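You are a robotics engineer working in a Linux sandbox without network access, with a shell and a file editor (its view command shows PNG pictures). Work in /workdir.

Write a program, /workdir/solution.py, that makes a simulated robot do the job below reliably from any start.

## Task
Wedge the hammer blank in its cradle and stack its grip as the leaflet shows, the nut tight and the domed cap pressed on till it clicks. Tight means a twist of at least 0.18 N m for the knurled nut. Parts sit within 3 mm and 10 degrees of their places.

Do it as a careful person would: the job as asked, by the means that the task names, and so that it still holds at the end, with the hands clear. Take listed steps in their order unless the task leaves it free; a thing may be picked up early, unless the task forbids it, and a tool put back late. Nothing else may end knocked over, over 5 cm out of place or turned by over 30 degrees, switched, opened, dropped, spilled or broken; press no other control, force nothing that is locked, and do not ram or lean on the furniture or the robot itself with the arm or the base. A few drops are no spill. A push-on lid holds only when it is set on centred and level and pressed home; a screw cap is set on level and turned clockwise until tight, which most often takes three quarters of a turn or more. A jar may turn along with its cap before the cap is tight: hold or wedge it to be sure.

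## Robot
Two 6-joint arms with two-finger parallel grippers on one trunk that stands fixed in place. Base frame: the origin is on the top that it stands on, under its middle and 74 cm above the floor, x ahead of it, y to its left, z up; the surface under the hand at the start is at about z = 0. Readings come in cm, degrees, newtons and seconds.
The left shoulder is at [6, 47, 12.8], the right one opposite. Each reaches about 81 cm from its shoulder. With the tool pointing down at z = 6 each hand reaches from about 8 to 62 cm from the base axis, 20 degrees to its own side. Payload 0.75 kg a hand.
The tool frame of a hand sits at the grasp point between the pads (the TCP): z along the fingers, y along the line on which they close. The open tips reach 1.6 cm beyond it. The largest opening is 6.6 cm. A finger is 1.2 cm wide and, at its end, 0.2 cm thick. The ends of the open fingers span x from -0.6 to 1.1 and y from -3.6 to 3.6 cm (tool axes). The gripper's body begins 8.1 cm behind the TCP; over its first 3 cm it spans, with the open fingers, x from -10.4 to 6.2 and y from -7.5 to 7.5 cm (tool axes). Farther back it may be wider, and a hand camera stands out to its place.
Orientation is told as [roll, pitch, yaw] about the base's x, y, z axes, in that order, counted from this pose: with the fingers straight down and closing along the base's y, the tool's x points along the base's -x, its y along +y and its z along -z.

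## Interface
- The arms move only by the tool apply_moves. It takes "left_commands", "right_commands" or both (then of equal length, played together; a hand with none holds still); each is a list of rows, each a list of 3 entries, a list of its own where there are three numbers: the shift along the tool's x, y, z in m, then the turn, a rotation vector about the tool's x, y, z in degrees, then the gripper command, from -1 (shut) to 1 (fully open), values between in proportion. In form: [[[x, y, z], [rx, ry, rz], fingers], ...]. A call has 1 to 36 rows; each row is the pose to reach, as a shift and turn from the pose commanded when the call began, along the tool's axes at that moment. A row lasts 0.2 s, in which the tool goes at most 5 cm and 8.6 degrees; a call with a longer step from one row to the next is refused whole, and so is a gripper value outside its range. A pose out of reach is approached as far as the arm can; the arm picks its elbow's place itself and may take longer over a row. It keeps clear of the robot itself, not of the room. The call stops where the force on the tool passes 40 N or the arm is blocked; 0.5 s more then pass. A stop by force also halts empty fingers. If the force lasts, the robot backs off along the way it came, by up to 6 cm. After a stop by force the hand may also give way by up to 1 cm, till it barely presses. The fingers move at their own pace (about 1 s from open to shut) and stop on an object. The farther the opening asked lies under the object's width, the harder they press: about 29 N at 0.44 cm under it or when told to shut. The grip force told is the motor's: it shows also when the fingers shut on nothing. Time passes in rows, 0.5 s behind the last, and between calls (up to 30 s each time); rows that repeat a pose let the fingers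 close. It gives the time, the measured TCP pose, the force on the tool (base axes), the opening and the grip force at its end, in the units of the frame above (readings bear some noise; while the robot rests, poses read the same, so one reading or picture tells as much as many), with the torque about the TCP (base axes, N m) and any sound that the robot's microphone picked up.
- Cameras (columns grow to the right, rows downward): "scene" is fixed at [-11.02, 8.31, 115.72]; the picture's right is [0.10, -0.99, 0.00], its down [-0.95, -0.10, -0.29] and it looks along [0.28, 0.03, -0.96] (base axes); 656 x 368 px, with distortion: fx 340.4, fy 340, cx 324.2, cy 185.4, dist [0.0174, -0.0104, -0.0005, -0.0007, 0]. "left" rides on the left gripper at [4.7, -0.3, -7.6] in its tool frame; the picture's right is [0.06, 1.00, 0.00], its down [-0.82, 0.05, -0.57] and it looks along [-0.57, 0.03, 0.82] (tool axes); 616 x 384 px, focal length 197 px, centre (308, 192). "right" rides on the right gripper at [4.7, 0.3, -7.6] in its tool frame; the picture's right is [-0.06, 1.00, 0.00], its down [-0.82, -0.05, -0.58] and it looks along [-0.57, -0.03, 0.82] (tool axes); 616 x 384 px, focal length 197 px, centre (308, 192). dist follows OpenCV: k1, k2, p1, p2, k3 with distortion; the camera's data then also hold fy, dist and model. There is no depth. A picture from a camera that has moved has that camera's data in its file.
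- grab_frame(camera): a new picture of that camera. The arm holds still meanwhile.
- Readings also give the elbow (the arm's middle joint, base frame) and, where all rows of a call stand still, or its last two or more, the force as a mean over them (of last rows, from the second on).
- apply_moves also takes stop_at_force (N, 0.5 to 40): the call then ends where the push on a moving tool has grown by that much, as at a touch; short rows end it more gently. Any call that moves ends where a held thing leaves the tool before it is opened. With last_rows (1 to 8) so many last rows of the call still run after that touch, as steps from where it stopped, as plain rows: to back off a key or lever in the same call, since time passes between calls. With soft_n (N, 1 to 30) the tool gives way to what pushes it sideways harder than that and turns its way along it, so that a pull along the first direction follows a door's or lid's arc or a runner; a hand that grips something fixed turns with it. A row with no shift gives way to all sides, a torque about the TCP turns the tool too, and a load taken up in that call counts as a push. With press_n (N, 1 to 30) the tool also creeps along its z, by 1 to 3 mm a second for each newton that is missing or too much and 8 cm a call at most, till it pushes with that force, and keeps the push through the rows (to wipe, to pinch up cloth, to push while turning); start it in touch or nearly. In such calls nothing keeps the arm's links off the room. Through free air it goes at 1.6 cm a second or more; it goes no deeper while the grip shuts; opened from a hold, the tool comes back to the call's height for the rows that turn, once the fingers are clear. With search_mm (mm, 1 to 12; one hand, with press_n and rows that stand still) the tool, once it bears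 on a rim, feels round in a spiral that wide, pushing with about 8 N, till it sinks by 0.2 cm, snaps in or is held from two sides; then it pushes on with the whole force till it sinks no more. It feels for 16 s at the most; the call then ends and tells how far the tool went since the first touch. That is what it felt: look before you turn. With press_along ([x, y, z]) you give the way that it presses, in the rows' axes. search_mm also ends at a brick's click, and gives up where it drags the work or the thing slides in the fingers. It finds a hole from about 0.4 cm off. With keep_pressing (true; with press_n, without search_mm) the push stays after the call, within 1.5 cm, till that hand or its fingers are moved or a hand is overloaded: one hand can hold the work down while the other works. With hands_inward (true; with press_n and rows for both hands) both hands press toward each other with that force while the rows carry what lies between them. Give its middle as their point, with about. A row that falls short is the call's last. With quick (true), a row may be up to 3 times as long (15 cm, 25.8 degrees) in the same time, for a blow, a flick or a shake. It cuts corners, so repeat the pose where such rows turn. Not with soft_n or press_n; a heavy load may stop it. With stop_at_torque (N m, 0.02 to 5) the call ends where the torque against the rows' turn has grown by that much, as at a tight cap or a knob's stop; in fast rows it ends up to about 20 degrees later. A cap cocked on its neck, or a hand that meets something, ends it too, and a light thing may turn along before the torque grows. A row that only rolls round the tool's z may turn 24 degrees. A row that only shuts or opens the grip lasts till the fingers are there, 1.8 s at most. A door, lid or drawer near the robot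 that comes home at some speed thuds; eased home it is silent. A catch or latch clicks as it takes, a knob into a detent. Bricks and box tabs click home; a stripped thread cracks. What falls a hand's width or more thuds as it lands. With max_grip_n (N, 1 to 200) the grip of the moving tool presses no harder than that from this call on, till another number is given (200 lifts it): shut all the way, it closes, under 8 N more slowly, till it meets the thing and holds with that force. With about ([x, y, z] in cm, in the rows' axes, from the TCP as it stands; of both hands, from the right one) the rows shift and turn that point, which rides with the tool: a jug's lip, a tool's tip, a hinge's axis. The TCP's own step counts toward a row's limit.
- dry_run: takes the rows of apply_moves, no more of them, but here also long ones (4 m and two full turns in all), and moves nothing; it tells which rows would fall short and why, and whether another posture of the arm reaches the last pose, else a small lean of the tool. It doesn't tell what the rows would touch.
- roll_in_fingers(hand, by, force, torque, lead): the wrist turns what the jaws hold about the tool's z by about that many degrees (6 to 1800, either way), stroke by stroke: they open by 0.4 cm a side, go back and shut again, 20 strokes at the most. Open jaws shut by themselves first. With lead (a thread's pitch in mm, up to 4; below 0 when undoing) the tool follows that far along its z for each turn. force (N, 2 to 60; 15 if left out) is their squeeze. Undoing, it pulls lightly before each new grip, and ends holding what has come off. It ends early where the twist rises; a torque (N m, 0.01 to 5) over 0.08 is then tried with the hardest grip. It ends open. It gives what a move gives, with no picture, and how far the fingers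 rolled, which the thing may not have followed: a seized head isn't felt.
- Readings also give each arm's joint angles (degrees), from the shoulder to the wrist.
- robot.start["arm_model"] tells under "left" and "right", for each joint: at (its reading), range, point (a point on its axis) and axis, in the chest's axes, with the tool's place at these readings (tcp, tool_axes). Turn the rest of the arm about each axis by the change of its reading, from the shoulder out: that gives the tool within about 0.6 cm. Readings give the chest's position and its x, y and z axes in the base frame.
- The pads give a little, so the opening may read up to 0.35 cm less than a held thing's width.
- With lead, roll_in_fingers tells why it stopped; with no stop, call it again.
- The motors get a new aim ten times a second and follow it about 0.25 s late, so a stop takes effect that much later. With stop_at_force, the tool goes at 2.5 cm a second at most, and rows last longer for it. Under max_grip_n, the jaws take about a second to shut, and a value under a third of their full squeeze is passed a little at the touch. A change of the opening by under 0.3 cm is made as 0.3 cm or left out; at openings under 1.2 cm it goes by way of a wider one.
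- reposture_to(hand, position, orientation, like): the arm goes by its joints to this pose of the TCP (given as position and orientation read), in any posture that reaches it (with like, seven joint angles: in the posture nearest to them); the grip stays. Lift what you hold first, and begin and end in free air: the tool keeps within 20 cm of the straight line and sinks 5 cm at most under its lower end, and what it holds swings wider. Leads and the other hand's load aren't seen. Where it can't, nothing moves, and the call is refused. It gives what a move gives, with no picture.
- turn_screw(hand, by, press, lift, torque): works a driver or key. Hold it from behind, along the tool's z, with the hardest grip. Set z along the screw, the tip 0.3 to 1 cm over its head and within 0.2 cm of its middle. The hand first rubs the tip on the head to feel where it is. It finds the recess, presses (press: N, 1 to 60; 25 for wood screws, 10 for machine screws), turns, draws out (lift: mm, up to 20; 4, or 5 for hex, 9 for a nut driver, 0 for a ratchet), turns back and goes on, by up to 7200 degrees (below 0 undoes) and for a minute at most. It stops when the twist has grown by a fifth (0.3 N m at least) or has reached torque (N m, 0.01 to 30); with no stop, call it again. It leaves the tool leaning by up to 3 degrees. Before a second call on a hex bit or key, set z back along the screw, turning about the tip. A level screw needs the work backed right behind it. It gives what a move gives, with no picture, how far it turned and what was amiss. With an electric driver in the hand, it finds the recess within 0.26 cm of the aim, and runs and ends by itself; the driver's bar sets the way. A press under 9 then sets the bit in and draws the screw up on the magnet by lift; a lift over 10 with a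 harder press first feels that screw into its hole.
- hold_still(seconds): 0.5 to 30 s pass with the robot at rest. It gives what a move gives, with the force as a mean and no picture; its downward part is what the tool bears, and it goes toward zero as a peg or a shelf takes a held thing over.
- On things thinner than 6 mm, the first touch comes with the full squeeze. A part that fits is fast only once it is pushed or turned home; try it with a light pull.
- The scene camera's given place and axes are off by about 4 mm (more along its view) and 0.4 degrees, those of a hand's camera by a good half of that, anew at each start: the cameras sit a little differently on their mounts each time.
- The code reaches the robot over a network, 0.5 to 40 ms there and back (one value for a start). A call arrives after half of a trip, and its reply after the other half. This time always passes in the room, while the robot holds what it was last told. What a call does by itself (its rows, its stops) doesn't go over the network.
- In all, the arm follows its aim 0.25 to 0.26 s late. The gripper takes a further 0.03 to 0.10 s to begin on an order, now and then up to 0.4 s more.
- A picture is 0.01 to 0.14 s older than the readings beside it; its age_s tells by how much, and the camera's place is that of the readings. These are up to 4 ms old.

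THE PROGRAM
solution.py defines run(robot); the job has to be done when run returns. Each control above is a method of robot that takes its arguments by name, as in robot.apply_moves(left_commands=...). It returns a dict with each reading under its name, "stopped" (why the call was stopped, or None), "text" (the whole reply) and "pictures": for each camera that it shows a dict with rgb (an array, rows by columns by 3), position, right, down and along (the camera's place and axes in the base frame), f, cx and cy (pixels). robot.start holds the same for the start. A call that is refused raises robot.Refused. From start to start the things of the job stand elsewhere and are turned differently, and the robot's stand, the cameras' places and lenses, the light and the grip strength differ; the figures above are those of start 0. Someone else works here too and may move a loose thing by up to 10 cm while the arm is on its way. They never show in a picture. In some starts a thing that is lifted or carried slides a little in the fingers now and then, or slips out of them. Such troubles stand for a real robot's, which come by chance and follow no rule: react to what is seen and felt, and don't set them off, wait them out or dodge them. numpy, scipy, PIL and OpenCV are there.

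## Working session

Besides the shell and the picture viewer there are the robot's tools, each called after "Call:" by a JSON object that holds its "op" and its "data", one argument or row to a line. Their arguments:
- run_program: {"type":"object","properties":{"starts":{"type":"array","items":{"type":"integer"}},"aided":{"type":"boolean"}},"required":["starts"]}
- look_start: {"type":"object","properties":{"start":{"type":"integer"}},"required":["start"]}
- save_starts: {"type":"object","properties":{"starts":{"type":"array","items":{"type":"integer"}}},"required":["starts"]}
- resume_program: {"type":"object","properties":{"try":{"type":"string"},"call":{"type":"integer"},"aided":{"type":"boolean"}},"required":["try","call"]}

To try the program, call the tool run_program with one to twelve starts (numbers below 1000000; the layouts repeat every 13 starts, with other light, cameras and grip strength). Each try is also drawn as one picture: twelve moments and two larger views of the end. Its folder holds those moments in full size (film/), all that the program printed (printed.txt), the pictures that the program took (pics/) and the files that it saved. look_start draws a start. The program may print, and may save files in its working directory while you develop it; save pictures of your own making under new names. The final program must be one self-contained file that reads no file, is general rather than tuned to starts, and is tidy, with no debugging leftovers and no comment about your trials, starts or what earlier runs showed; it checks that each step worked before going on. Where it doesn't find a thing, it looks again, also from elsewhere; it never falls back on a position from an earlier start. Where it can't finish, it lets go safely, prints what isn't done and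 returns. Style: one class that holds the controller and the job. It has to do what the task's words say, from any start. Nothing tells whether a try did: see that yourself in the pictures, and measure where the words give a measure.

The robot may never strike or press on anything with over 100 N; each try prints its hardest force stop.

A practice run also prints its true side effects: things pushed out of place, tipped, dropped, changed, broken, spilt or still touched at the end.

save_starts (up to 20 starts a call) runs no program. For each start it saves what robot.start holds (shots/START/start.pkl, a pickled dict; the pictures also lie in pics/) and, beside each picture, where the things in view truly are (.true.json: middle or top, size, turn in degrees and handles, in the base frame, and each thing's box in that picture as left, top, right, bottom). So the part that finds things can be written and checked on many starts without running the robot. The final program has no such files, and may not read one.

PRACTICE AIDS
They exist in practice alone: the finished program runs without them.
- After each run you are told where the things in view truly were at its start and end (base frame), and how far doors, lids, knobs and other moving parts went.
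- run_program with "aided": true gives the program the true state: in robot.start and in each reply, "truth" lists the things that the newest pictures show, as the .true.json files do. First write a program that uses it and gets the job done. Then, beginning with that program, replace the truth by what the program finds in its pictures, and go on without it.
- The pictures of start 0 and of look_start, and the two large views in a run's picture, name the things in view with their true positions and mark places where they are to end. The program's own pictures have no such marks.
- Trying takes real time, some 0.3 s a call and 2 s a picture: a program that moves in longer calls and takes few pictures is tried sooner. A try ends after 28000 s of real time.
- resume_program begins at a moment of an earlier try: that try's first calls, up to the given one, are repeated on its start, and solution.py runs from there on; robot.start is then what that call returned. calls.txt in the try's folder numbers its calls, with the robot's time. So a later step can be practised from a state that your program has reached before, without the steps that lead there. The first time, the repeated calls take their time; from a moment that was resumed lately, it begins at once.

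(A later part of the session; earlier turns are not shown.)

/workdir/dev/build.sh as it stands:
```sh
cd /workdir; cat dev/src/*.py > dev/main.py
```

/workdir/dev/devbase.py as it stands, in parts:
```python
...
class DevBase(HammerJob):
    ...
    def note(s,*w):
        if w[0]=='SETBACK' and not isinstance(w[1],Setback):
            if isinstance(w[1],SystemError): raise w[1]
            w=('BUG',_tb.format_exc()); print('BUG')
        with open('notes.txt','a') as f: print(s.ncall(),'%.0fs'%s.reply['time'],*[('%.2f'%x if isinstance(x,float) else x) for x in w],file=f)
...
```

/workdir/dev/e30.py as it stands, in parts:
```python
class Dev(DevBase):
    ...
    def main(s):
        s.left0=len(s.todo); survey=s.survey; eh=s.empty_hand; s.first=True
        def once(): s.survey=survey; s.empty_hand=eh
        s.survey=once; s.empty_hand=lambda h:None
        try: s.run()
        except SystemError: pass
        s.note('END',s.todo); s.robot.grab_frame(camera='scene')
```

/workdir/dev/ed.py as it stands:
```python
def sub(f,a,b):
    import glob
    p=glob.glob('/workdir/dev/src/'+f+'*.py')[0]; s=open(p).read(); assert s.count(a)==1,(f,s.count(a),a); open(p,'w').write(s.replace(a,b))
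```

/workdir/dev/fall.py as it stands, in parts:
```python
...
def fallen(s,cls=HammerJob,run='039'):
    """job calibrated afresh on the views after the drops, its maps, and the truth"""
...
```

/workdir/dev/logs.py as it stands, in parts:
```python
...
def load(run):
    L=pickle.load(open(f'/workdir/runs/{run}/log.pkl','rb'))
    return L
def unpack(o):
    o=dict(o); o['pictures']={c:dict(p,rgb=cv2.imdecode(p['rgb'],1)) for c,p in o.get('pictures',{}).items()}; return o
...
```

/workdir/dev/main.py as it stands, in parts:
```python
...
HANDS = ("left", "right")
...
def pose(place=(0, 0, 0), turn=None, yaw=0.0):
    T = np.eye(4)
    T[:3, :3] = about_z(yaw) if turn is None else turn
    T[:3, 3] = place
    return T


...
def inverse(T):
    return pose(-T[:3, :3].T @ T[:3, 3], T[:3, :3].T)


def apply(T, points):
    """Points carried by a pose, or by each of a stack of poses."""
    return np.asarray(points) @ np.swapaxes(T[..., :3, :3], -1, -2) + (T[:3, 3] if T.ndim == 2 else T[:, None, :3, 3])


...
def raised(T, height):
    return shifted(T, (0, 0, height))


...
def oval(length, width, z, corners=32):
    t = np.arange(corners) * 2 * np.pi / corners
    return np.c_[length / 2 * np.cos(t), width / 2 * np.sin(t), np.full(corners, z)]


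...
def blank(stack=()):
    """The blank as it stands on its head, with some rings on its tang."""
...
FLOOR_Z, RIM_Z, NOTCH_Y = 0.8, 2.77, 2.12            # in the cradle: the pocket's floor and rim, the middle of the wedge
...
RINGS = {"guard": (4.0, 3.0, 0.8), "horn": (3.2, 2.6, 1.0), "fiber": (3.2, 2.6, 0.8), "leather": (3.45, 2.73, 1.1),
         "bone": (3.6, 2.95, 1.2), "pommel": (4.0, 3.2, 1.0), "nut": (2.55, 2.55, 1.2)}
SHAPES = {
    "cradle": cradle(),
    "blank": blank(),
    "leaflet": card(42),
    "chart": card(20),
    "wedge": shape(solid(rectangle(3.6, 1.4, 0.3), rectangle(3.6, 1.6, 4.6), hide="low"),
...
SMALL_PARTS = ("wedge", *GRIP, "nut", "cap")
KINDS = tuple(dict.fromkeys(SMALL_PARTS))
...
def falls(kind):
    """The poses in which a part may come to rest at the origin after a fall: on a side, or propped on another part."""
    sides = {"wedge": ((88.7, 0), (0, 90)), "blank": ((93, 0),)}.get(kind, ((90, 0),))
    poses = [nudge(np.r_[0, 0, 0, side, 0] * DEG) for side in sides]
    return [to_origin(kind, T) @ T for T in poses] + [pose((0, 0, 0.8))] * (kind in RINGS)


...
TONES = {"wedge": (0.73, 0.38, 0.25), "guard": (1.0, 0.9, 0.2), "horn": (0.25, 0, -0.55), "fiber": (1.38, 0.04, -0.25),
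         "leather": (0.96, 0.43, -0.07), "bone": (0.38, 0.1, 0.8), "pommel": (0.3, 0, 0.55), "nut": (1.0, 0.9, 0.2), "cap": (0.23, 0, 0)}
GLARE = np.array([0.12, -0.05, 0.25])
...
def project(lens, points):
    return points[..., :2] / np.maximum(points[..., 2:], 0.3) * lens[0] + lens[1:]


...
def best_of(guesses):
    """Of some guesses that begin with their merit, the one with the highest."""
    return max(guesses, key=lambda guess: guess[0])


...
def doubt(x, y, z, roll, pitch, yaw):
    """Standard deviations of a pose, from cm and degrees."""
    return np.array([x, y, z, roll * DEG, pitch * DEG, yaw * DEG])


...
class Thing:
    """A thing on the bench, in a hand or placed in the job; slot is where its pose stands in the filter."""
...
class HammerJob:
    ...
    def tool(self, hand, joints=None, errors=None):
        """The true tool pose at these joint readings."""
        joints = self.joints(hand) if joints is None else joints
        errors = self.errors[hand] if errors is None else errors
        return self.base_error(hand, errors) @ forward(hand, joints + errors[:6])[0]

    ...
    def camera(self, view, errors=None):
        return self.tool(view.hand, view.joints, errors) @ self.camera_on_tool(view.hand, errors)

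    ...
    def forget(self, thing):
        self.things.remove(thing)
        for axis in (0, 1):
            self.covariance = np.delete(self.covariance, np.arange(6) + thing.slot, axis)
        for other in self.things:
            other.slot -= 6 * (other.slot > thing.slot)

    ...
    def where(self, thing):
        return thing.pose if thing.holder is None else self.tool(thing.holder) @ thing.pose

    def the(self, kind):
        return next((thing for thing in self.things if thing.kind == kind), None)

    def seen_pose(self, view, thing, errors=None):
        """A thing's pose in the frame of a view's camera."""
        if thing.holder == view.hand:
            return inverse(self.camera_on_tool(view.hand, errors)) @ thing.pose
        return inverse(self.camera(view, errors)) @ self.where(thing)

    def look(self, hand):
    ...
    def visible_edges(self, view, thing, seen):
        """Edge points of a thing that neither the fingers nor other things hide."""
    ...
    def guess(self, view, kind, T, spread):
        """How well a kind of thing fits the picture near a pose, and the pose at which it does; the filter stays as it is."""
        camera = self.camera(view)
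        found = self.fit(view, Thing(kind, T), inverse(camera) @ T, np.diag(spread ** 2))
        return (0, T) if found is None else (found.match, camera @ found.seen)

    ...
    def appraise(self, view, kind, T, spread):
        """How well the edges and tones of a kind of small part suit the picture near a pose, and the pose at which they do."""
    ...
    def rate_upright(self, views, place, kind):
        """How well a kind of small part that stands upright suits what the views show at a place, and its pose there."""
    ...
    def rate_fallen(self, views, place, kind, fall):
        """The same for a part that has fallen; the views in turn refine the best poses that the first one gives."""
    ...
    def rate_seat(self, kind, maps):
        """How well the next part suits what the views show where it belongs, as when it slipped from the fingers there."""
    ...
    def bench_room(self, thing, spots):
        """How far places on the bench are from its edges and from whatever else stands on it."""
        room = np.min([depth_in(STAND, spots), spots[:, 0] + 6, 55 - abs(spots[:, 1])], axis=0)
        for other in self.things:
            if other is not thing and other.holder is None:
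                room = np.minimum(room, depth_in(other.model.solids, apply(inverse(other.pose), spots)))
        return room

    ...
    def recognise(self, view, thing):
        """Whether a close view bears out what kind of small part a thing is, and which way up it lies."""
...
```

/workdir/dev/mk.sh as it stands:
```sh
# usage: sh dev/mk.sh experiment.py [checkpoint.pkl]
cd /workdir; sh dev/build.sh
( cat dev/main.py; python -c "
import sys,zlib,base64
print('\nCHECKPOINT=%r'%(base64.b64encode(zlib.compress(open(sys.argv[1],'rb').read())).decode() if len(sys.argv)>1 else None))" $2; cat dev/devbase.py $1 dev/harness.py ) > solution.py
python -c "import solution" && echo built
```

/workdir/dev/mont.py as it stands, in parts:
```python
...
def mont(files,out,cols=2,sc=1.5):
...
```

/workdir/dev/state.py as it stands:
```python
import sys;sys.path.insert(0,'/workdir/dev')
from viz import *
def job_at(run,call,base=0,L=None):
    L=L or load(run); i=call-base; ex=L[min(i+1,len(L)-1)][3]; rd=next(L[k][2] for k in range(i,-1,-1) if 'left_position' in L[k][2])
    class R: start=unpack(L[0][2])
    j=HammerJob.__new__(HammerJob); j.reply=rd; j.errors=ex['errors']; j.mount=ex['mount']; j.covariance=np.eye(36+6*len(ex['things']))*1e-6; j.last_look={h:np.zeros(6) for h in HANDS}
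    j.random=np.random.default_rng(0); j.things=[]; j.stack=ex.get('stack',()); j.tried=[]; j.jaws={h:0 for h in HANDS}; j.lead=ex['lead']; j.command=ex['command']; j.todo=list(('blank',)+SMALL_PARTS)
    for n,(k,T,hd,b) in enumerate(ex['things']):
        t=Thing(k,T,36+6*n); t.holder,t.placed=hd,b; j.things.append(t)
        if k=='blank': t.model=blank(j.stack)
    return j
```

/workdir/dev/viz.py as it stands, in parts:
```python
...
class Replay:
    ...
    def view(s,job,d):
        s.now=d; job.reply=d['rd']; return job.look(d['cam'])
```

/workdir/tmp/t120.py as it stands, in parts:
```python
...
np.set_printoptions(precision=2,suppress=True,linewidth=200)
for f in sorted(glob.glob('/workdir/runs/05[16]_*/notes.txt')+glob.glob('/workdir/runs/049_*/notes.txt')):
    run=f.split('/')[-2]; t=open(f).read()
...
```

```bash
cd /workdir && grep -v -e "fit [fnlch]" -e settle -e " spot " runs/058_start149/notes.txt | cut -c1-200
```

```text
100 238s BUG Traceback (most recent call last):
  File "solution.py", line 1997, in run
    self.step()
    ~~~~~~~~~^^
  File "solution.py", line 2076, in step
    s.check_pair(wedge, cradle)
    ~~~~~~~~~~~~^^^^^^^^^^^^^^^
  File "solution.py", line 1676, in check_pair
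    if not self.check(thing.holder, thing, base)[1]:
           ~~~~~~~~~~^^^^^^^^^^^^^^^^^^^^^^^^^^^
  File "solution.py", line 1554, in check
    view = self.look(hand)
  File "solution.py", line 751, in look
    picture = self.robot.grab_frame(camera=hand)["pictures"][hand]
              ~~~~~~~~~~~~~~~~~~~~~^^^^^^^^^^^^^
  File "solution.py", line 2104, in call
    o = getattr(s._r, name)(**kw)
           ~~~~~~~~~~~~^^
Refused: no such camera

118 273s   fit jaws 0.93 278 0 [-0.  0. -0.] [ 0.   -0.02  0.01]
129 297s   fit jaws 0.95 258 0 [-0.  0.  0.] [ 0.01  0.05 -0.01]
130 301s lean 1265.25 1390.60 [0. 0. 0. 0. 0. 0.]
130 301s seat wedge [4.29 3.36 2.89 0.82 1.45 2.12 4.08 3.65 3.79 3.89 4.04 4.46]
130 301s   fit wedge 0.79 35 2 [-0.07 -0.07  0.01] [-2.38  0.57 -4.28]
130 301s   fit wedge 0.65 34 2 [-0.13  0.19  0.05] [ 0.69  0.27 -0.36]
130 301s   fit wedge 0.66 32 3 [-0.07  0.14 -0.09] [0.53 0.34 0.  ]
130 301s   fit guard 0.74 57 0 [ 0.01 -0.01  0.02] [0.02 0.01 0.45]
130 301s   fit guard 0.88 53 0 [-0.02  0.05 -0.06] [-0.   -0.01  0.64]
130 301s   fit bone 0.84 56 1 [ 0.02 -0.05  0.23] [ 0.02 -0.   -0.98]
130 301s   fit bone 0.74 57 2 [-0.11 -0.18  0.4 ] [ 0.01 -0.01  0.5 ]
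130 301s   fit bone 0.77 62 2 [-0.08 -0.16  0.32] [ 0.02 -0.01  0.06]
130 301s   fit pommel 0.87 58 0 [ 0.02  0.01 -0.01] [-0.01 -0.01  0.93]
130 301s   fit pommel 0.96 51 2 [0.05 0.01 0.27] [-0.01  0.   -1.57]
130 301s   fit pommel 0.76 58 1 [-0.05  0.    0.17] [ 0.01 -0.01 -0.85]
130 301s FOUND cradle(18.2,-2.2) leaflet(32.8,11.8) chart(34.6,-23.3) blank*(18.2,-2.2) wedge(21.0,4.3) guard(2.7,-33.5) horn(7.9,4.3) horn(20.5,-26.3) fiber(8.0,33.6) fiber(6.6,-20.8) leather(16.4,17
130 301s CHECKPOINT 01wedge
130 301s SETBACK no grasp brings the wedge to its place
146 356s   fit jaws 0.93 278 0 [-0.  0. -0.] [ 0.01 -0.02  0.  ]
157 380s   fit jaws 0.95 258 0 [ 0.  0. -0.] [ 0.02  0.04 -0.01]
158 384s lean 1205.76 1330.33 [0. 0. 0. 0. 0. 0.]
158 384s seat wedge [4.23 3.13 2.14 0.81 1.55 0.52 4.49 3.05 3.6  3.2  3.12 4.87]
158 384s   fit wedge 0.88 25 5 [-0.1   0.2  -0.02] [-0.29 -0.18  0.84]
158 384s   fit wedge 0.75 25 2 [ 0.01 -0.02  0.04] [ 0.08  0.01 -1.14]
158 384s   fit wedge 0.79 44 3 [-0.15 -0.08  0.17] [-0.07  0.12  0.72]
158 384s   fit wedge 0.80 37 5 [-0.05  0.1   0.17] [0.05 0.03 0.17]
158 384s   fit guard 0.76 57 0 [-0.03  0.03 -0.07] [ 0.01  0.01 -1.31]
158 384s   fit bone 0.84 57 1 [ 0.01 -0.03  0.24] [ 0.02 -0.   -0.84]
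158 384s   fit bone 0.76 57 3 [-0.16 -0.18  0.39] [ 0.01 -0.01 -0.28]
158 384s   fit bone 0.82 61 1 [-0.08 -0.11  0.29] [ 0.01 -0.01 -0.59]
158 384s   fit pommel 0.84 58 0 [-0.04  0.05  0.09] [-0.01 -0.01 -3.32]
158 384s   fit pommel 0.93 50 1 [ 0.04 -0.01  0.28] [-0.   0.  -0.4]
158 384s   fit pommel 0.77 58 0 [-0.04 -0.    0.13] [ 0.01 -0.01 -0.72]
158 384s FOUND cradle(18.2,-2.2) leaflet(32.8,11.8) chart(34.6,-23.3) blank*(18.2,-2.2) wedge*(20.5,-2.2) guard(2.7,-33.5) horn(20.5,-26.2) horn(7.9,4.3) fiber(8.0,33.6) fiber(6.6,-20.8) leather(20.7,
158 384s CHECKPOINT 01wedge
161 424s SLID wedge 0.59 0.89 [ 0.11 -0.08  1.  ] [ -0.85 -10.23   0.09]
161 424s   fit wedge 0.89 83 0 [ 0.01 -0.   -0.  ] [-0.07 -0.06 -0.05]
161 424s confirm wedge True [0.05 0.05 0.97] [([20.2, -1.7, 4.0], -90.0, [3.6, 1.6, 4.6])]
161 424s SETBACK the wedge is not in its place
178 457s   fit jaws 0.93 278 0 [-0.  0. -0.] [ 0.   -0.02  0.  ]
189 482s   fit jaws 0.95 258 0 [ 0.  0. -0.] [ 0.01  0.04 -0.  ]
190 486s lean 1240.32 1365.31 [0. 0. 0. 0. 0. 0.]
190 486s seat wedge [3.52 3.41 2.91 1.6  1.37 1.44 3.46 3.75 4.   3.57 4.32 4.77]
190 486s   fit wedge 0.84 25 5 [-0.08  0.18 -0.08] [-0.31 -0.11  0.47]
190 486s   fit wedge 0.56 27 14 [-0.16  0.09  0.46] [-0.24 -0.42  0.33]
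190 486s   fit wedge 0.80 38 2 [-0.11  0.    0.29] [ 0.33 -0.19  0.16]
190 486s   fit wedge 0.79 27 1 [-0.07 -0.01  0.16] [ 0.06 -0.18  0.05]
190 486s   fit guard 0.74 57 0 [-0.03  0.03 -0.04] [ 0.01  0.01 -2.46]
190 486s   fit bone 0.85 56 0 [0.01 0.03 0.14] [ 0.02 -0.   -1.51]
190 486s   fit bone 0.78 57 2 [-0.14 -0.17  0.39] [ 0.01 -0.01 -0.53]
190 486s   fit bone 0.82 61 1 [-0.08 -0.11  0.3 ] [ 0.01 -0.01 -0.02]
190 486s   fit pommel 0.85 58 0 [-0.05  0.03 -0.02] [-0.01 -0.01  0.97]
190 486s   fit pommel 0.93 51 1 [0.02 0.02 0.26] [ 0.   -0.   -0.88]
190 486s   fit pommel 0.77 58 1 [-0.07 -0.01  0.12] [ 0.01 -0.01 -1.11]
190 486s FOUND cradle(18.2,-2.2) leaflet(32.8,11.8) chart(34.6,-23.3) blank*(18.2,-2.2) wedge*(20.5,-2.1) guard(2.7,-33.6) horn(7.9,4.3) horn(20.5,-26.4) fiber(6.6,-20.8) fiber(8.0,33.5) leather(14.5,
190 486s CHECKPOINT 01wedge
193 527s SLID wedge 0.58 0.77 [ 0.14 -0.21  0.7 ] [-2.06 -9.32 -0.6 ]
193 527s   fit wedge 0.78 82 2 [ 0.1  -0.03  0.05] [-0.35 -1.49 -0.19]
193 527s confirm wedge True [ 0.04 -0.05  1.06] [([20.2, -1.7, 4.0], -90.0, [3.6, 1.6, 4.6])]
193 527s SETBACK the wedge is not in its place
210 560s   fit jaws 0.94 278 0 [-0.  0. -0.] [-0.   -0.01  0.  ]
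221 584s   fit jaws 0.95 258 0 [ 0.  0. -0.] [ 0.01  0.04 -0.  ]
222 588s lean 1255.63 1381.54 [0. 0. 0. 0. 0. 0.]
222 588s seat wedge [4.18 3.35 3.22 1.87 1.25 1.77 3.72 2.63 4.3  3.59 3.5  4.28]
222 588s   fit wedge 0.74 34 0 [-0.02 -0.01 -0.03] [ 1.13 -0.32 -0.34]
222 588s   fit wedge 0.74 32 3 [-0.03 -0.02 -0.11] [ 1.02 -1.21 -0.43]
222 588s   fit wedge 0.79 26 3 [ 0.   -0.08  0.03] [0.39 0.2  0.98]
222 588s   fit guard 0.74 56 0 [-0.01 -0.   -0.02] [ 0.01  0.01 -2.73]
222 588s   fit guard 0.92 53 0 [ 0.01  0.06 -0.05] [-0.   -0.02 -0.13]
222 588s   fit bone 0.85 56 0 [-0.01 -0.04  0.15] [ 0.02  0.   -0.38]
222 588s   fit bone 0.84 57 1 [-0.09 -0.12  0.3 ] [ 0.01 -0.01 -0.34]
222 588s   fit bone 0.79 61 1 [-0.05 -0.11  0.24] [ 0.01 -0.01 -0.15]
222 588s   fit pommel 0.83 58 0 [-0.02  0.    0.08] [-0.01 -0.01 -1.79]
222 588s   fit pommel 0.96 50 1 [0.05 0.02 0.26] [-0.   -0.   -0.77]
222 588s   fit pommel 0.77 58 0 [-0.04 -0.    0.13] [ 0.01 -0.01 -0.56]
222 588s FOUND cradle(18.2,-2.2) leaflet(32.8,11.8) chart(34.6,-23.3) blank*(18.2,-2.2) wedge(22.8,-6.7) guard(2.7,-33.5) horn(7.9,4.3) horn(20.5,-26.3) fiber(6.6,-20.9) fiber(8.0,33.5) leather(16.4,1
222 588s CHECKPOINT 01wedge
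222 588s SETBACK no grasp brings the wedge to its place
238 643s   fit jaws 0.93 278 0 [-0.  0. -0.] [ 0.   -0.02  0.01]
249 667s   fit jaws 0.95 258 0 [ 0.  0. -0.] [ 0.    0.04 -0.01]
250 671s lean 1234.14 1355.08 [0. 0. 0. 0. 0. 0.]
250 671s seat wedge [3.37 3.5  2.67 1.38 2.68 1.81 3.86 4.2  2.9  3.61 2.92 4.28]
250 671s   fit wedge 0.81 25 4 [-0.11  0.16  0.  ] [-0.31 -0.2   1.15]
250 671s   fit wedge 0.71 25 2 [-0.09  0.07  0.14] [-0.02 -0.18  0.05]
250 671s   fit wedge 0.70 25 0 [ 0.03 -0.    0.04] [-0.01 -0.03 -0.44]
250 671s   fit wedge 0.77 32 5 [-0.04  0.04  0.27] [ 0.01 -0.09  0.32]
250 671s   fit guard 0.75 57 0 [-0.01  0.02 -0.07] [ 0.01  0.01 -1.73]
250 671s   fit guard 0.90 53 1 [0.07 0.12 0.03] [-0.01  0.    0.11]
250 671s   fit bone 0.84 56 0 [0.02 0.01 0.18] [ 0.02  0.   -0.5 ]
250 671s   fit bone 0.78 57 2 [-0.11 -0.18  0.35] [ 0.01 -0.01  0.06]
250 671s   fit bone 0.81 61 1 [-0.07 -0.12  0.33] [ 0.01 -0.01 -0.38]
250 671s   fit pommel 0.85 58 0 [-0.02  0.05  0.  ] [-0.01 -0.01  0.71]
250 671s   fit pommel 0.92 50 3 [ 0.05 -0.01  0.4 ] [-0.   -0.   -1.45]
250 671s   fit pommel 0.76 58 1 [-0.05 -0.    0.07] [ 0.01 -0.01 -1.2 ]
250 671s FOUND cradle(18.2,-2.2) leaflet(32.8,11.8) chart(34.6,-23.3) blank*(18.2,-2.2) wedge*(20.4,-2.2) guard(2.7,-33.6) horn(7.9,4.3) horn(20.5,-26.4) fiber(7.9,33.5) fiber(6.5,-20.8) leather(20.6,
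250 671s CHECKPOINT 01wedge
253 711s SLID wedge 0.59 0.91 [ 0.14 -0.14  0.94] [ -1.13 -10.01  -0.3 ]
253 711s   fit wedge 0.91 81 0 [ 0.01 -0.01  0.  ] [-0.08 -0.06 -0.09]
253 711s confirm wedge True [0.1  0.03 0.96] [([20.2, -1.7, 4.0], -90.0, [3.6, 1.6, 4.6])]
253 711s SETBACK the wedge is not in its place
270 744s   fit jaws 0.93 278 0 [-0.  0. -0.] [ 0.   -0.01  0.  ]
281 768s   fit jaws 0.91 258 1 [-0.01  0.    0.01] [ 0.02  0.05 -0.  ]
282 772s lean 1226.58 1347.92 [0. 0. 0. 0. 0. 0.]
282 772s seat wedge [4.05 3.32 2.52 0.71 0.83 1.28 3.77 4.12 3.67 4.05 3.94 3.75]
282 772s   fit wedge 0.78 25 6 [-0.02  0.17  0.34] [-0.32 -0.02  0.68]
282 772s   fit wedge 0.83 44 5 [-0.25  0.06 -0.05] [ 0.37 -0.2  -0.49]
282 772s   fit wedge 0.79 32 2 [-0.09  0.02  0.12] [-0.07 -0.21  0.38]
282 772s   fit wedge 0.73 26 10 [-0.18  0.07  0.33] [ 0.   -0.31  0.07]
282 772s   fit guard 0.76 57 0 [-0.02  0.02 -0.06] [ 0.01  0.01 -1.17]
282 772s   fit guard 0.93 54 0 [0.08 0.05 0.04] [ 0.    0.01 -0.77]
282 772s   fit bone 0.85 56 0 [ 0.02 -0.01  0.16] [ 0.01 -0.   -0.72]
282 772s   fit bone 0.80 57 2 [-0.14 -0.16  0.35] [ 0.01 -0.01 -0.17]
282 772s   fit bone 0.80 61 1 [-0.06 -0.07  0.18] [ 0.01 -0.01 -0.61]
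282 772s   fit pommel 0.85 58 0 [-0.02  0.03  0.01] [-0.01 -0.01  0.51]
282 772s   fit pommel 0.92 50 1 [ 0.02 -0.    0.28] [ 0.   -0.   -0.28]
282 772s   fit pommel 0.76 58 0 [-0.04 -0.03  0.12] [ 0.01 -0.01 -0.58]
282 772s FOUND cradle(18.1,-2.2) leaflet(32.8,11.8) chart(34.6,-23.3) blank*(18.2,-2.2) wedge*(20.4,-2.2) guard(2.6,-33.6) horn(20.4,-26.4) horn(7.9,4.3) fiber(6.5,-20.8) fiber(8.0,33.5) leather(8.8,-
282 772s CHECKPOINT 01wedge
285 812s SLID wedge 0.64 0.89 [ 0.12 -0.08  0.68] [-1.16 -9.62 -0.03]
285 812s   fit wedge 0.89 83 0 [ 0.01 -0.01 -0.  ] [-0.08 -0.05 -0.06]
285 812s confirm wedge True [0.06 0.05 0.98] [([20.2, -1.7, 4.0], -90.0, [3.6, 1.6, 4.6])]
285 812s SETBACK the wedge is not in its place
288 823s END ['wedge', 'guard', 'horn', 'fiber', 'leather', 'leather', 'bone', 'leather', 'leather', 'fiber', 'horn', 'pommel', 'nut', 'cap']
```

```bash
cd /workdir && grep -e SETBACK -e FOUND -e CHECKPOINT -e STOP runs/056_start147/notes.txt | cut -c1-150 | sed -n 1,22p; cat > dev/surv.py <<'E'
import sys,re,glob;sys.path.insert(0,'/workdir/dev')
from state import *
def surveys(run):
    """(first call, last call) of the surveys, with number of setbacks"""
    out=[];start=0;n=0
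    for l in open(f'/workdir/runs/{run}/notes.txt'):
        w=l.split()
        if len(w)>2 and w[2]=='SETBACK': start=int(w[0]); n+=1
        if len(w)>2 and w[2]=='FOUND': out.append((start,int(w[0]),n))
        if len(w)>2 and w[2]=='confirm': n=0
    return out
def view_at(j,L,c):
    n,kw,o,ex=L[c]; h=kw['camera']; keep=j.reply
    j.reply=next(L[k][2] for k in range(c,-1,-1) if 'left_position' in L[k][2])
    class R:
        @staticmethod
        def grab_frame(camera): return unpack(o)
    j.robot=R; P=j.covariance.copy(); v=HammerJob.look(j,h); j.covariance=P; j.reply=keep; v.call=c; v.truth=o.get('truth'); return v
def survey_at(run,a,b,L=None):
    L=L or load(run); j=job_at(run,b,L=L)
    views=[view_at(j,L,c) for c in range(a+1,b+1) if L[c][0]=='grab_frame']
    views=[v for v in views if j.tool(v.hand,v.joints)[2,3]>20]
    placed=[t.kind for t in j.things if t.placed]
    j.todo=list(SMALL_PARTS[len(j.stack)+1:]) if j.stack else None
    j.calibrated=set(HANDS); j.setbacks=1
    return j,views
E
python - <<'E'
import sys;sys.path.insert(0,'/workdir/dev')
from surv import *
S=surveys('056_start147'); print(S)
a,b,n=S[-1] if 0 else [s for s in S if s[2]>0][-7] if len([s for s in S if s[2]>0])>=7 else S[1]
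print(a,b)
j,views=survey_at('056_start147',a,b)
print(j.stack,[v.call for v in views],j.the('cradle').pose[:3,3])
out=[]
for v in views:
    c=project(v.lens,apply(inverse(j.camera(v)),np.array([18+2,5,3.])))
    im=(255*(v.image[:,:,::-1]/255.)**.7).astype(np.uint8)
    im=cv2.getRectSubPix(im,(130,110),tuple(map(float,c)))
    out.append(cv2.resize(im,None,fx=2.4,fy=2.4,interpolation=cv2.INTER_CUBIC)[::-1,::-1].copy())
mont(out[:12],'/workdir/tmp/a.png',4,1)
E
```

```text
29 57s FOUND cradle(18.6,3.1) leaflet(35.8,19.6) chart(38.0,-20.5) blank(27.9,24.2) wedge(29.1,-13.5) guard(7.9,-32.7) horn(12.3,9.7) horn(18.5,-15.3)
29 57s CHECKPOINT 00blank
52 112s CHECKPOINT 01wedge
80 169s CHECKPOINT 02guard
106 212s CHECKPOINT 03horn
134 261s CHECKPOINT 04fiber
160 303s CHECKPOINT 05leather
185 346s CHECKPOINT 06leather
210 388s CHECKPOINT 07bone
239 436s CHECKPOINT 08leather
285 520s CHECKPOINT 09leather
311 559s CHECKPOINT 10fiber
323 580s STOP stopped in row 28 (left hand): the held thing left the tool; the commanded pose is now the measured one
323 580s SETBACK the left arm was stopped in row 28 (left hand): the held thing left the tool; the commanded pose is now the measured one
353 640s FOUND cradle(18.7,3.1) leaflet(35.8,19.6) chart(38.0,-20.5) blank*(18.6,3.1) wedge*(20.8,3.0) fiber(4.3,-33.8) horn(18.5,-15.4) pommel(18.3,2
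353 640s CHECKPOINT 10fiber
357 667s SETBACK the fiber is not where it was
387 731s FOUND cradle(18.7,3.1) leaflet(35.8,19.6) chart(38.0,-20.5) blank*(18.6,3.1) wedge*(20.8,3.0) horn(18.5,-15.4) pommel(18.3,28.2) nut(3.9,-14.
411 809s FOUND cradle(18.7,3.1) leaflet(35.8,19.6) chart(38.0,-20.5) blank*(18.6,3.1) wedge*(20.8,3.0) horn(18.5,-15.4) pommel(18.3,28.2) nut(3.9,-14.
411 809s CHECKPOINT 10fiber
411 809s SETBACK the fiber was not found
439 892s FOUND cradle(18.7,3.1) leaflet(35.8,19.6) chart(38.0,-20.5) blank*(18.6,3.1) wedge*(20.8,3.0) horn(18.5,-15.4) pommel(18.3,28.2) nut(3.9,-14.
[(0, 29, 0), (323, 353, 1), (357, 387, 2), (357, 411, 2), (411, 439, 3), (411, 463, 3), (463, 491, 4), (463, 515, 4), (515, 543, 5), (515, 567, 5), (569, 598, 1)]
411 439
('guard', 'horn', 'fiber', 'leather', 'leather', 'bone', 'leather', 'leather') [414, 417, 419, 421, 423, 425, 427, 430, 432, 434, 436, 438] [18.66  3.05 -0.01]
```

View /workdir/tmp/a.png

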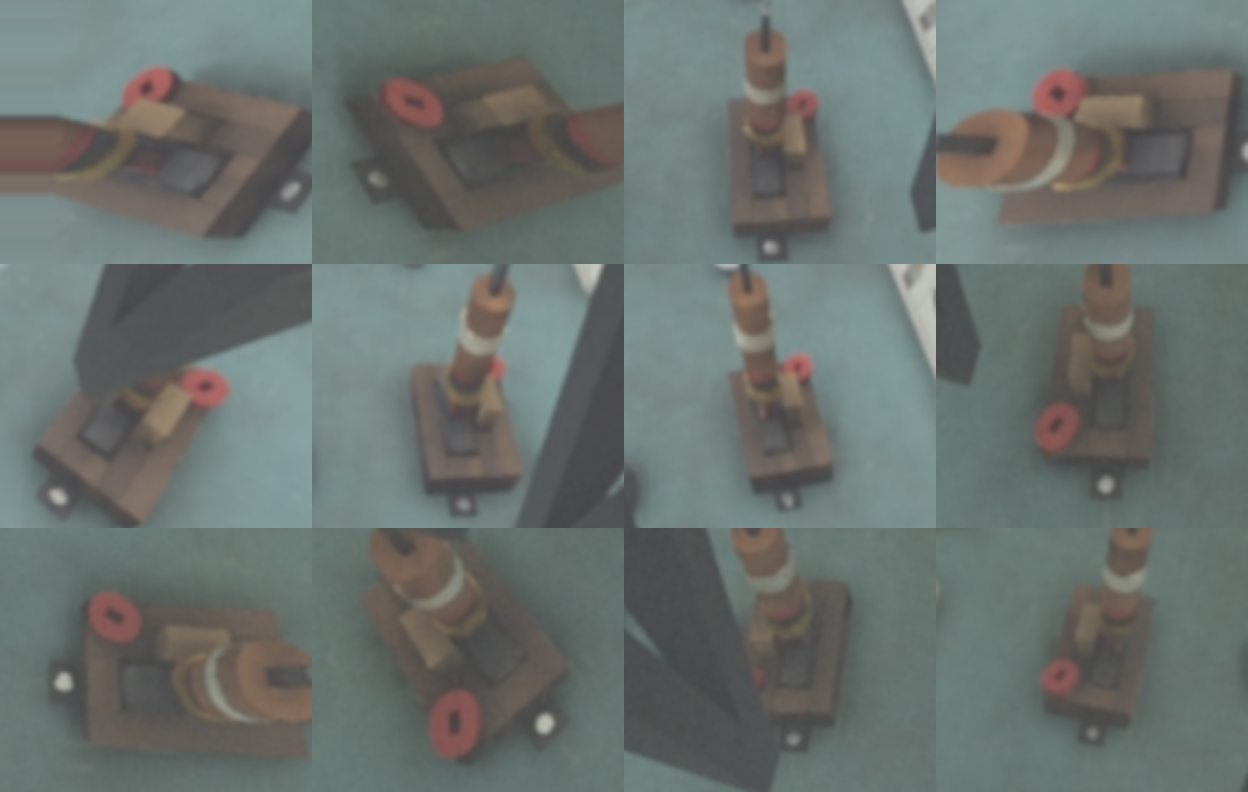

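```bash
cd /workdir && cp -r dev/src tmp/src_058 && python - <<'E'
import sys; sys.path.insert(0,'/workdir/dev')
from ed import sub
sub('d_','''        seen, foot = to_camera @ T, apply(T, SHAPES[kind].middle) * (1, 1, 0)
''','''        seen, foot = to_camera @ T, apply(T, SHAPES[kind].middle) * (1, 1, 0)
        span = length + (18 if aloft(kind, T) else 3)
''')
sub('d_','''project(view.lens, apply(to_camera, foot + oval(length + 3, length + 3, 0, 24)))))
        face, around = np.median(face, 0), np.median(around, 0)
        spill = np.clip((rim[:, 0] - around[0] - 0.08) / 0.12, 0, 1).mean()
''','''project(view.lens, apply(to_camera, foot + oval(span, span, 0, 24)))))
        face, around = np.median(face, 0), np.median(around, 0)
        beyond = 2 - np.linalg.norm((rim - face) / TONE_DOUBT, axis=1) if aloft(kind, T) else (rim[:, 0] - around[0] - 0.08) / 0.12
        spill = np.clip(beyond, 0, 1).mean()
''')
sub('b_','''np.outer(glare, GLARE - TONES[kind])) / (0.12, 0.08, 0.22)''','''np.outer(glare, GLARE - TONES[kind])) / TONE_DOUBT''')
sub('b_','''GLARE = np.array([0.12, -0.05, 0.25])
''','''GLARE, TONE_DOUBT = np.array([0.12, -0.05, 0.25]), np.array([0.12, 0.08, 0.22])
''')
sub('a_','''@cache
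def grasps(''','''def aloft(kind, T):
    """Whether a small part is up on the cradle or the blank."""
    return apply(T, SHAPES[kind].middle)[2] > RIM_Z


@cache
def grasps(''')
sub('d_','''            sunk = max(-0.1 - apply(T, SHAPES[kind].corners)[:, 2].min(), 0)
''','''            sunk = max(place[2] - 0.1 - apply(T, SHAPES[kind].corners)[:, 2].min(), 0)
''')
sub('d_','''    def find_small(self, maps):
''','''    def rate_cradle(self, kind, maps):
        """How well the next part suits what the views show anywhere on top of the cradle, where it may have fallen."""
        guesses = []
        for place in apply(self.the("cradle").pose, list(product(np.linspace(-5.2, 5.2, 9), np.linspace(-2.2, 3.8, 6), [RIM_Z]))):
            part = Thing(kind, pose(place + (0, 0, 0.3)))
            views = sorted((bench.view for bench in maps), key=lambda view: -len(self.visible_edges(view, part, self.seen_pose(view, part))[0]))[:3]
            guesses.append((np.mean([self.appraise(view, kind, part.pose, doubt(0.4, 0.4, 0.2, 5, 5, 30))[0] for view in views]), place, views))
        rests = [pose((0, 0, 0.2)), *falls(kind)]
        merit, T, views = best_of((*self.rate_fallen(views, place, kind, rest), views)
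                                  for (_, place, views), rest in product(sorted(guesses, key=lambda guess: -guess[0])[:3], rests))
        self.note("cradle top", kind, merit, T[:3, 3], T[2, 2])
        return np.where(np.array(KINDS) == kind, merit, 0), [T] * len(KINDS), views

    def find_small(self, maps):
''')
E
sh dev/build.sh; cat > tmp/t121.py <<'E'
import sys,time;sys.path.insert(0,'/workdir/dev')
from surv import *
for run,a,b in (('056_start147',323,353),('056_start147',411,439),('056_start147',463,515)):
    j,views=survey_at(run,a,b); maps=[SimpleNamespace(view=v) for v in views]
    for t in list(j.things):
        if t.kind=='fiber': j.forget(t)
    for kind in (KINDS if a==323 else ('fiber',)):
        t=time.time(); m,P,V=j.rate_cradle(kind,maps); T=P[0]
        print(a,kind,'%.2f'%m[KINDS.index(kind)],apply(T,SHAPES[kind].middle),T[:3,2],'%.1fs'%(time.time()-t))
E
python tmp/t121.py
```

```text
323 wedge 0.95 [20.01  2.46  4.88] [-0.24 -0.97  0.08] 11.1s
323 guard 1.77 [19.51  3.1   4.6 ] [ 1.   -0.07 -0.  ] 10.5s
323 horn 3.93 [17.76 -0.11  4.38] [-1.   -0.02 -0.01] 10.5s
323 fiber 7.59 [22.25  7.74  3.44] [-0.08  0.06  1.  ] 9.9s
323 leather 1.66 [22.14  7.75  3.62] [-0.04 -0.21  0.98] 10.0s
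323 bone 0.59 [17.89  0.    4.72] [ 1.    0.09 -0.02] 10.8s
323 pommel -0.04 [19.23  2.57  4.27] [-0.01  0.39  0.92] 10.3s
323 nut 1.87 [20.36  3.47  5.33] [-0.74  0.67 -0.04] 11.1s
323 cap 3.15 [18.82 -0.79  4.09] [0.99 0.03 0.17] 7.3s
411 fiber 8.01 [22.23  7.49  3.43] [-0.11  0.13  0.99] 10.4s
463 fiber 7.28 [22.19  7.58  3.24] [-0.06  0.07  1.  ] 11.9s
```

```bash
cd /workdir && python - <<'E'
import sys; sys.path.insert(0,'/workdir/dev')
from ed import sub
sub('d_','''        guesses = []
        for place in apply(self.the("cradle").pose, list(product(np.linspace(-5.2, 5.2, 9), np.linspace(-2.2, 3.8, 6), [RIM_Z]))):
            part = Thing(kind, pose(place + (0, 0, 0.3)))
            views = sorted((bench.view for bench in maps), key=lambda view: -len(self.visible_edges(view, part, self.seen_pose(view, part))[0]))[:3]
            guesses.append((np.mean([self.appraise(view, kind, part.pose, doubt(0.4, 0.4, 0.2, 5, 5, 30))[0] for view in views]), place, views))
        rests = [pose((0, 0, 0.2)), *falls(kind)]
        merit, T, views = best_of((*self.rate_fallen(views, place, kind, rest), views)
                                  for (_, place, views), rest in product(sorted(guesses, key=lambda guess: -guess[0])[:3], rests))
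        self.note("cradle top", kind, merit, T[:3, 3], T[2, 2])
''','''        def first_look(place):
            part = Thing(kind, pose(place + (0, 0, 0.3)))
            shown = [len(self.visible_edges(bench.view, part, self.seen_pose(bench.view, part))[0]) for bench in maps]
            views = [maps[k].view for k in np.argsort(shown)[:-4:-1]]
            return sum(self.appraise(view, kind, part.pose, doubt(0.45, 0.45, 0.2, 5, 5, 30))[0] for view in views), place, views

        def close_look(place, views, rest):
            merit, T = self.rate_fallen(views, place, kind, rest)
            return merit + 5 * min(self.bench_room(None, apply(T, SHAPES[kind].cloud)).min() + 0.2, 0), T, views

        places = apply(self.the("cradle").pose, list(product(np.linspace(-5.1, 5.1, 8), np.linspace(-2.1, 3.7, 5), [RIM_Z])))
        guesses = sorted(map(first_look, places[self.bench_room(None, places + (0, 0, 1)) > 0]), key=lambda guess: -guess[0])[:3]
        merit, T, views = best_of(close_look(*guess[1:], rest) for guess, rest in product(guesses, [np.eye(4), *falls(kind)]))
        self.note("cradle top", kind, merit, T[:3, 3], T[2, 2])
''')
E
sh dev/build.sh; python tmp/t121.py; cat > tmp/t122.py <<'E'
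import sys,time;sys.path.insert(0,'/workdir/dev')
from surv import *
import main
runs=sorted(f.split('/')[-2] for f in glob.glob('/workdir/runs/05[16]_*/notes.txt')+glob.glob('/workdir/runs/049_*/notes.txt'))
for run in runs[int(sys.argv[1])::2]:
    S=[s for s in surveys(run) if s[2]==1][:2]
    if not S or run=='056_start147': continue
    L=load(run)
    for a,b,n in S:
        j,views=survey_at(run,a,b,L); maps=[SimpleNamespace(view=v) for v in views]
        if not j.stack or len(views)<8: continue
        for t in list(j.things):
            if t.kind in KINDS and t.kind!='wedge': j.forget(t)
        res=[]
        for kind in ('horn','leather','cap'):
            m,P,V=j.rate_cradle(kind,maps); res.append('%s %.1f'%(kind,m[KINDS.index(kind)]))
        print(run,a,len(j.stack),*res,flush=True)
E
(python tmp/t122.py 0 > tmp/o0.txt 2>&1 &  python tmp/t122.py 1 > tmp/o1.txt 2>&1; wait); cat tmp/o0.txt tmp/o1.txt
```

```text
323 wedge 1.70 [20.82  3.24  4.52] [0.02 0.99 0.12] 9.5s
323 guard 0.04 [15.6  -2.12  4.58] [-0.98 -0.01  0.18] 9.2s
323 horn 2.33 [18.34 -0.5   4.32] [0.02 0.28 0.96] 9.1s
323 fiber 7.58 [22.22  7.53  3.64] [ 0.25 -0.23 -0.94] 9.1s
323 leather 1.61 [22.1   7.8   3.78] [-0.01 -0.23  0.97] 8.7s
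323 bone -0.15 [17.9   0.04  4.71] [ 1.    0.1  -0.03] 8.8s
323 pommel -0.72 [17.14  0.14  5.12] [-0.97  0.24 -0.09] 8.9s
323 nut 0.25 [18.73  1.9   5.17] [-0.04  1.    0.08] 8.8s
323 cap 2.07 [18.54 -0.98  4.06] [-0.47 -0.84 -0.27] 5.9s
411 fiber 8.08 [22.24  7.46  3.34] [-0.1   0.13  0.99] 9.2s
463 fiber 7.13 [21.99  7.74  3.6 ] [-0.01  0.07  1.  ] 10.3s
049_start123 268 6 horn 3.7 leather 1.6 cap 1.6
049_start123 392 8 horn 3.9 leather 2.0 cap 2.2
049_start127 222 4 horn 2.8 leather -0.4 cap 1.6
049_start127 429 10 horn 2.4 leather 1.8 cap 2.2
051_start139 387 10 horn 3.5 leather 2.2 cap 2.5
056_start141 327 9 horn 3.1 leather 3.9 cap 1.2
056_start143 522 11 horn 3.4 leather 2.4 cap 1.8
056_start149 388 9 horn 2.3 leather 2.5 cap 1.7
056_start149 477 11 horn 2.5 leather 0.9 cap 1.7
049_start128 263 7 horn 4.0 leather 0.8 cap 2.4
049_start128 484 11 horn 3.2 leather 2.2 cap 2.9
051_start134 177 1 horn 3.2 leather 1.0 cap 1.1
051_start136 361 8 horn 4.1 leather 3.2 cap 1.4
051_start140 308 7 horn 3.7 leather 4.1 cap 1.7
056_start146 134 2 horn 3.7 leather 0.5 cap 1.4
```

```bash
cd /workdir && python - <<'E'
import sys; sys.path.insert(0,'/workdir/dev')
from ed import sub
sub('d_','''        def close_look(place, views, rest):
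            merit, T = self.rate_fallen(views, place, kind, rest)
            return merit + 5 * min(self.bench_room(None, apply(T, SHAPES[kind].cloud)).min() + 0.2, 0), T, views

''','''        def close_look(_, place, views):
            rated = [self.rate_upright(views, place, kind), *(self.rate_fallen(views, place, kind, fall) for fall in falls(kind))]
            return best_of((merit + 5 * min(self.bench_room(None, apply(T, SHAPES[kind].cloud)).min() + 0.2, 0), T, views) for merit, T in rated)

''')
sub('d_','''        merit, T, views = best_of(close_look(*guess[1:], rest) for guess, rest in product(guesses, [np.eye(4), *falls(kind)]))
''','''        merit, T, views = best_of(close_look(*guess) for guess in guesses)
''')
sub('d_','''        self.note("cradle top", kind, merit, T[:3, 3], T[2, 2])
        return np.where(np.array(KINDS) == kind, merit, 0)''','''        self.note("cradle top", kind, merit, T[:3, 3], T[2, 2])
        return np.where(np.array(KINDS) == kind, merit - 1.2, 0)''')
sub('d_','''doubt(spread, spread, 0.08, 0.5, 0.5, 10)) for T in starts)[1])
''','''doubt(spread, spread, 0.08, 0.5, 0.5, 10)) for T in starts)[1])
        T = raised(T, place[2])
''')
sub('a_','''    if kind in RINGS and abs(T[2, 2]) < 0.7:''','''    if kind in RINGS and T[2, 2] < 0.7:''')
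E
sh dev/build.sh; python tmp/t121.py; mkdir -p tmp/old && cat tmp/src_058/*.py > tmp/old/oldmain.py; cat > tmp/t123.py <<'E'
import sys,time;sys.path.insert(0,'/workdir/dev');sys.path.insert(0,'/workdir/tmp/old')
from surv import *
import main, oldmain, types
runs=sorted(f.split('/')[-2] for f in glob.glob('/workdir/runs/05[16]_*/notes.txt')+glob.glob('/workdir/runs/04[279]_*/notes.txt'))
for run in runs[int(sys.argv[1])::2]:
    S=[s for s in surveys(run) if s[2]==1][:3]
    if not S: continue
    L=load(run)
    for a,b,n in S:
        j,views=survey_at(run,a,b,L); maps=[SimpleNamespace(view=v) for v in views]
        if not j.stack or len(views)<8 or len(j.stack)>11: continue
        for t in list(j.things):
            if t.kind in KINDS and t.kind!='wedge': j.forget(t)
        def both(kind):
            r=[]
            for cls in (oldmain.HammerJob,main.HammerJob):
                j.appraise=types.MethodType(cls.appraise,j); r.append(j.rate_seat(kind,maps)[0][KINDS.index(kind)])
            return '%-7s %4.1f %4.1f'%(kind,*r)
        neg=both(SMALL_PARTS[len(j.stack)+1]); full=j.stack
        j.stack=full[:-1]; j.the('blank').model=blank(j.stack); pos=both(full[-1])
        j.forget(j.the('wedge')); w=both('wedge')
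        print(run[-3:],a,'NEG',neg,'POS',pos,w,flush=True)
E
(python tmp/t123.py 0 > tmp/o0.txt 2>&1 &  python tmp/t123.py 1 > tmp/o1.txt 2>&1; wait); cat tmp/o0.txt tmp/o1.txt
```

```text
323 wedge 2.18 [20.72  3.58  4.54] [-0.01 -1.   -0.03] 6.7s
323 guard -0.30 [15.32 -0.91  4.14] [-1.    0.    0.03] 6.4s
323 horn 1.23 [22.22  7.48  3.26] [0. 0. 1.] 6.9s
323 fiber 6.60 [22.25  7.43  3.16] [0. 0. 1.] 6.6s
323 leather 2.11 [22.16  7.53  3.31] [0. 0. 1.] 6.5s
323 bone -1.35 [16.71 -2.06  4.08] [-1.    0.01  0.  ] 7.0s
323 pommel -1.93 [18.53  0.08  4.17] [ 0.37 -0.3   0.88] 6.6s
323 nut -0.82 [23.75  6.06  4.48] [-1.   -0.02 -0.08] 7.2s
323 cap 1.31 [18.81 -0.82  4.1 ] [0.97 0.05 0.22] 4.1s
411 fiber 7.18 [22.23  7.44  3.16] [0. 0. 1.] 6.2s
463 fiber 6.24 [22.2   7.54  3.16] [0. 0. 1.] 6.9s
t78 109 NEG horn    -2.1 -1.4 POS guard    4.5  7.3 wedge    4.9  6.2
t78 381 NEG pommel  -0.1  0.6 POS horn     4.5  8.1 wedge    6.0  6.8
t80 471 NEG nut     -0.4  1.1 POS pommel   4.1  7.9 wedge    6.1  6.7
t84 265 NEG fiber    3.1  4.6 POS horn     3.9  8.4 wedge    6.1  7.5
t84 573 NEG pommel   0.6  0.8 POS horn     4.6  8.3 wedge    6.0  7.0
t86 213 NEG fiber    3.2  4.1 POS horn     3.6  7.4 wedge    5.8  7.0
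111 102 NEG horn    -1.2 -0.8 POS guard    5.3  7.1 wedge    5.9  6.7
113 462 NEG nut      1.6  2.6 POS pommel   1.4  1.3 wedge    5.2  5.2
123 268 NEG leather  0.7  2.5 POS bone     4.0  8.2 wedge    4.9  4.0
123 392 NEG fiber    1.6  1.7 POS leather  4.7  7.4 wedge    4.0  3.4
127 222 NEG leather  2.9  4.1 POS leather  5.0  6.8 wedge    5.7  7.0
127 429 NEG pommel   0.3  1.3 POS horn     4.1  7.9 wedge    6.0  7.2
139 387 NEG pommel   0.0  0.2 POS horn     4.1  7.6 wedge    5.9  6.4
141 327 NEG horn     1.7  2.4 POS fiber    6.0  7.9 wedge    5.3  6.2
143 522 NEG nut      4.5  7.1 POS pommel   3.1  2.2 wedge    5.9  7.1
147 323 NEG fiber    2.2  2.5 POS leather  4.9  6.3 wedge    5.2  6.7
147 569 NEG fiber    2.3  2.7 POS leather  5.1  6.4 wedge    5.5  6.9
149 388 NEG horn     1.8  2.5 POS fiber    6.1  7.9 wedge    4.4  6.1
149 477 NEG nut     -0.8  0.9 POS pommel   4.2  7.8 wedge    4.5  6.3
t79 220 NEG bone     1.8  1.7 POS leather  4.5  6.5 wedge    5.4  6.4
t81 248 NEG leather  0.8  3.7 POS bone     4.0  8.5 wedge    5.7  6.6
t85 418 NEG nut     -0.3  1.4 POS pommel   4.3  8.2 wedge    5.5  6.4
t87 469 NEG bone     1.8  1.2 POS leather  4.3  6.3 wedge    5.5  6.2
t87 607 NEG fiber    2.3  2.2 POS leather  4.5  6.6 wedge    5.3  6.3
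116 216 NEG bone     1.7  1.8 POS leather  4.4  5.6 wedge    5.6  6.5
116 216 NEG bone     2.0  2.7 POS leather  4.5  5.6 wedge    5.7  6.9
116 525 NEG nut      0.5  2.3 POS pommel   4.4  7.7 wedge    6.2  6.7
118 158 NEG fiber    2.7  4.1 POS horn     3.6  7.8 wedge    5.7  7.0
128 263 NEG leather  3.7  4.9 POS leather  6.6  8.1 wedge    5.7  6.4
128 484 NEG nut      3.4  6.5 POS pommel   2.9  2.3 wedge    5.9  7.0
128 484 NEG nut      4.1  7.7 POS pommel   3.4  2.5 wedge    5.9  7.1
134 177 NEG horn     3.2  7.1 POS guard    3.0  2.1 wedge    4.9  5.6
134 177 NEG horn     3.6  7.7 POS guard    3.5  2.5 wedge    5.2  6.3
136 361 NEG fiber    6.5  8.2 POS leather  3.2  2.8 wedge    5.2  4.4
140 308 NEG leather  3.7  5.1 POS leather  6.9  7.4 wedge    5.9  6.2
146 134 NEG fiber    3.2  4.7 POS horn     3.9  8.4 wedge    6.1  7.1
```

```bash
cd /workdir && python - <<'E'
import sys; sys.path.insert(0,'/workdir/dev')
from ed import sub
sub('d_','''merit - 1.2, 0)''','''merit, 0)''')
sub('d_','''        span = length + (18 if aloft(kind, T) else 3)
''','''        span = length + (18 if aloft(kind, T) else 3)       # of a circle on the bench round it
''')
sub('d_','''        beyond = 2 - np.linalg.norm((rim - face) / TONE_DOUBT, axis=1) if aloft(kind, T) else (rim[:, 0] - around[0] - 0.08) / 0.12
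        spill = np.clip(beyond, 0, 1).mean()
''','''        if aloft(kind, T):
            spill = 0.43 + np.clip(2 - np.linalg.norm((rim - face) / TONE_DOUBT, axis=1), 0, 1).mean()
        else:
            spill = np.clip((rim[:, 0] - around[0] - 0.08) / 0.12, 0, 1).mean()
''')
sub('d_','''        ratings = [self.rate_seat(wanted[0], maps)] if seated else []
''','''        ratings = [self.rate_seat(wanted[0], maps)] if seated else []
        ratings += [self.rate_cradle(wanted[0], maps)] if seated and self.setbacks else []
''')
sub('d_','''len(ratings) < len(wanted) + 8:''','''len(ratings) < len(wanted) + 9:''')
sub('g_','''            if not found or left and thing.kind in KINDS and not self.recognise(view, thing):''','''            if not found or left and thing.kind in KINDS and not aloft(thing.kind, thing.pose) and not self.recognise(view, thing):''')
E
python dev/cpat.py 056_start147 323; cat > dev/e31.py <<'E'
class Dev(DevBase):
    def step(s):
        if len(s.todo)<s.left0: raise SystemError('enough')
        super().step()
    def main(s):
        s.left0=len(s.todo); s.setbacks=1
        try: s.run()
        except SystemError: pass
        s.note('END',s.todo); s.robot.grab_frame(camera='scene')
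E
sh dev/mk.sh dev/e31.py tmp/cp.pkl
```

```text
/workdir/runs/056_start147/cp_10fiber_311.pkl [('fiber', 'left')] {'left': 0.0, 'right': 3.4299999999999997}
built
```

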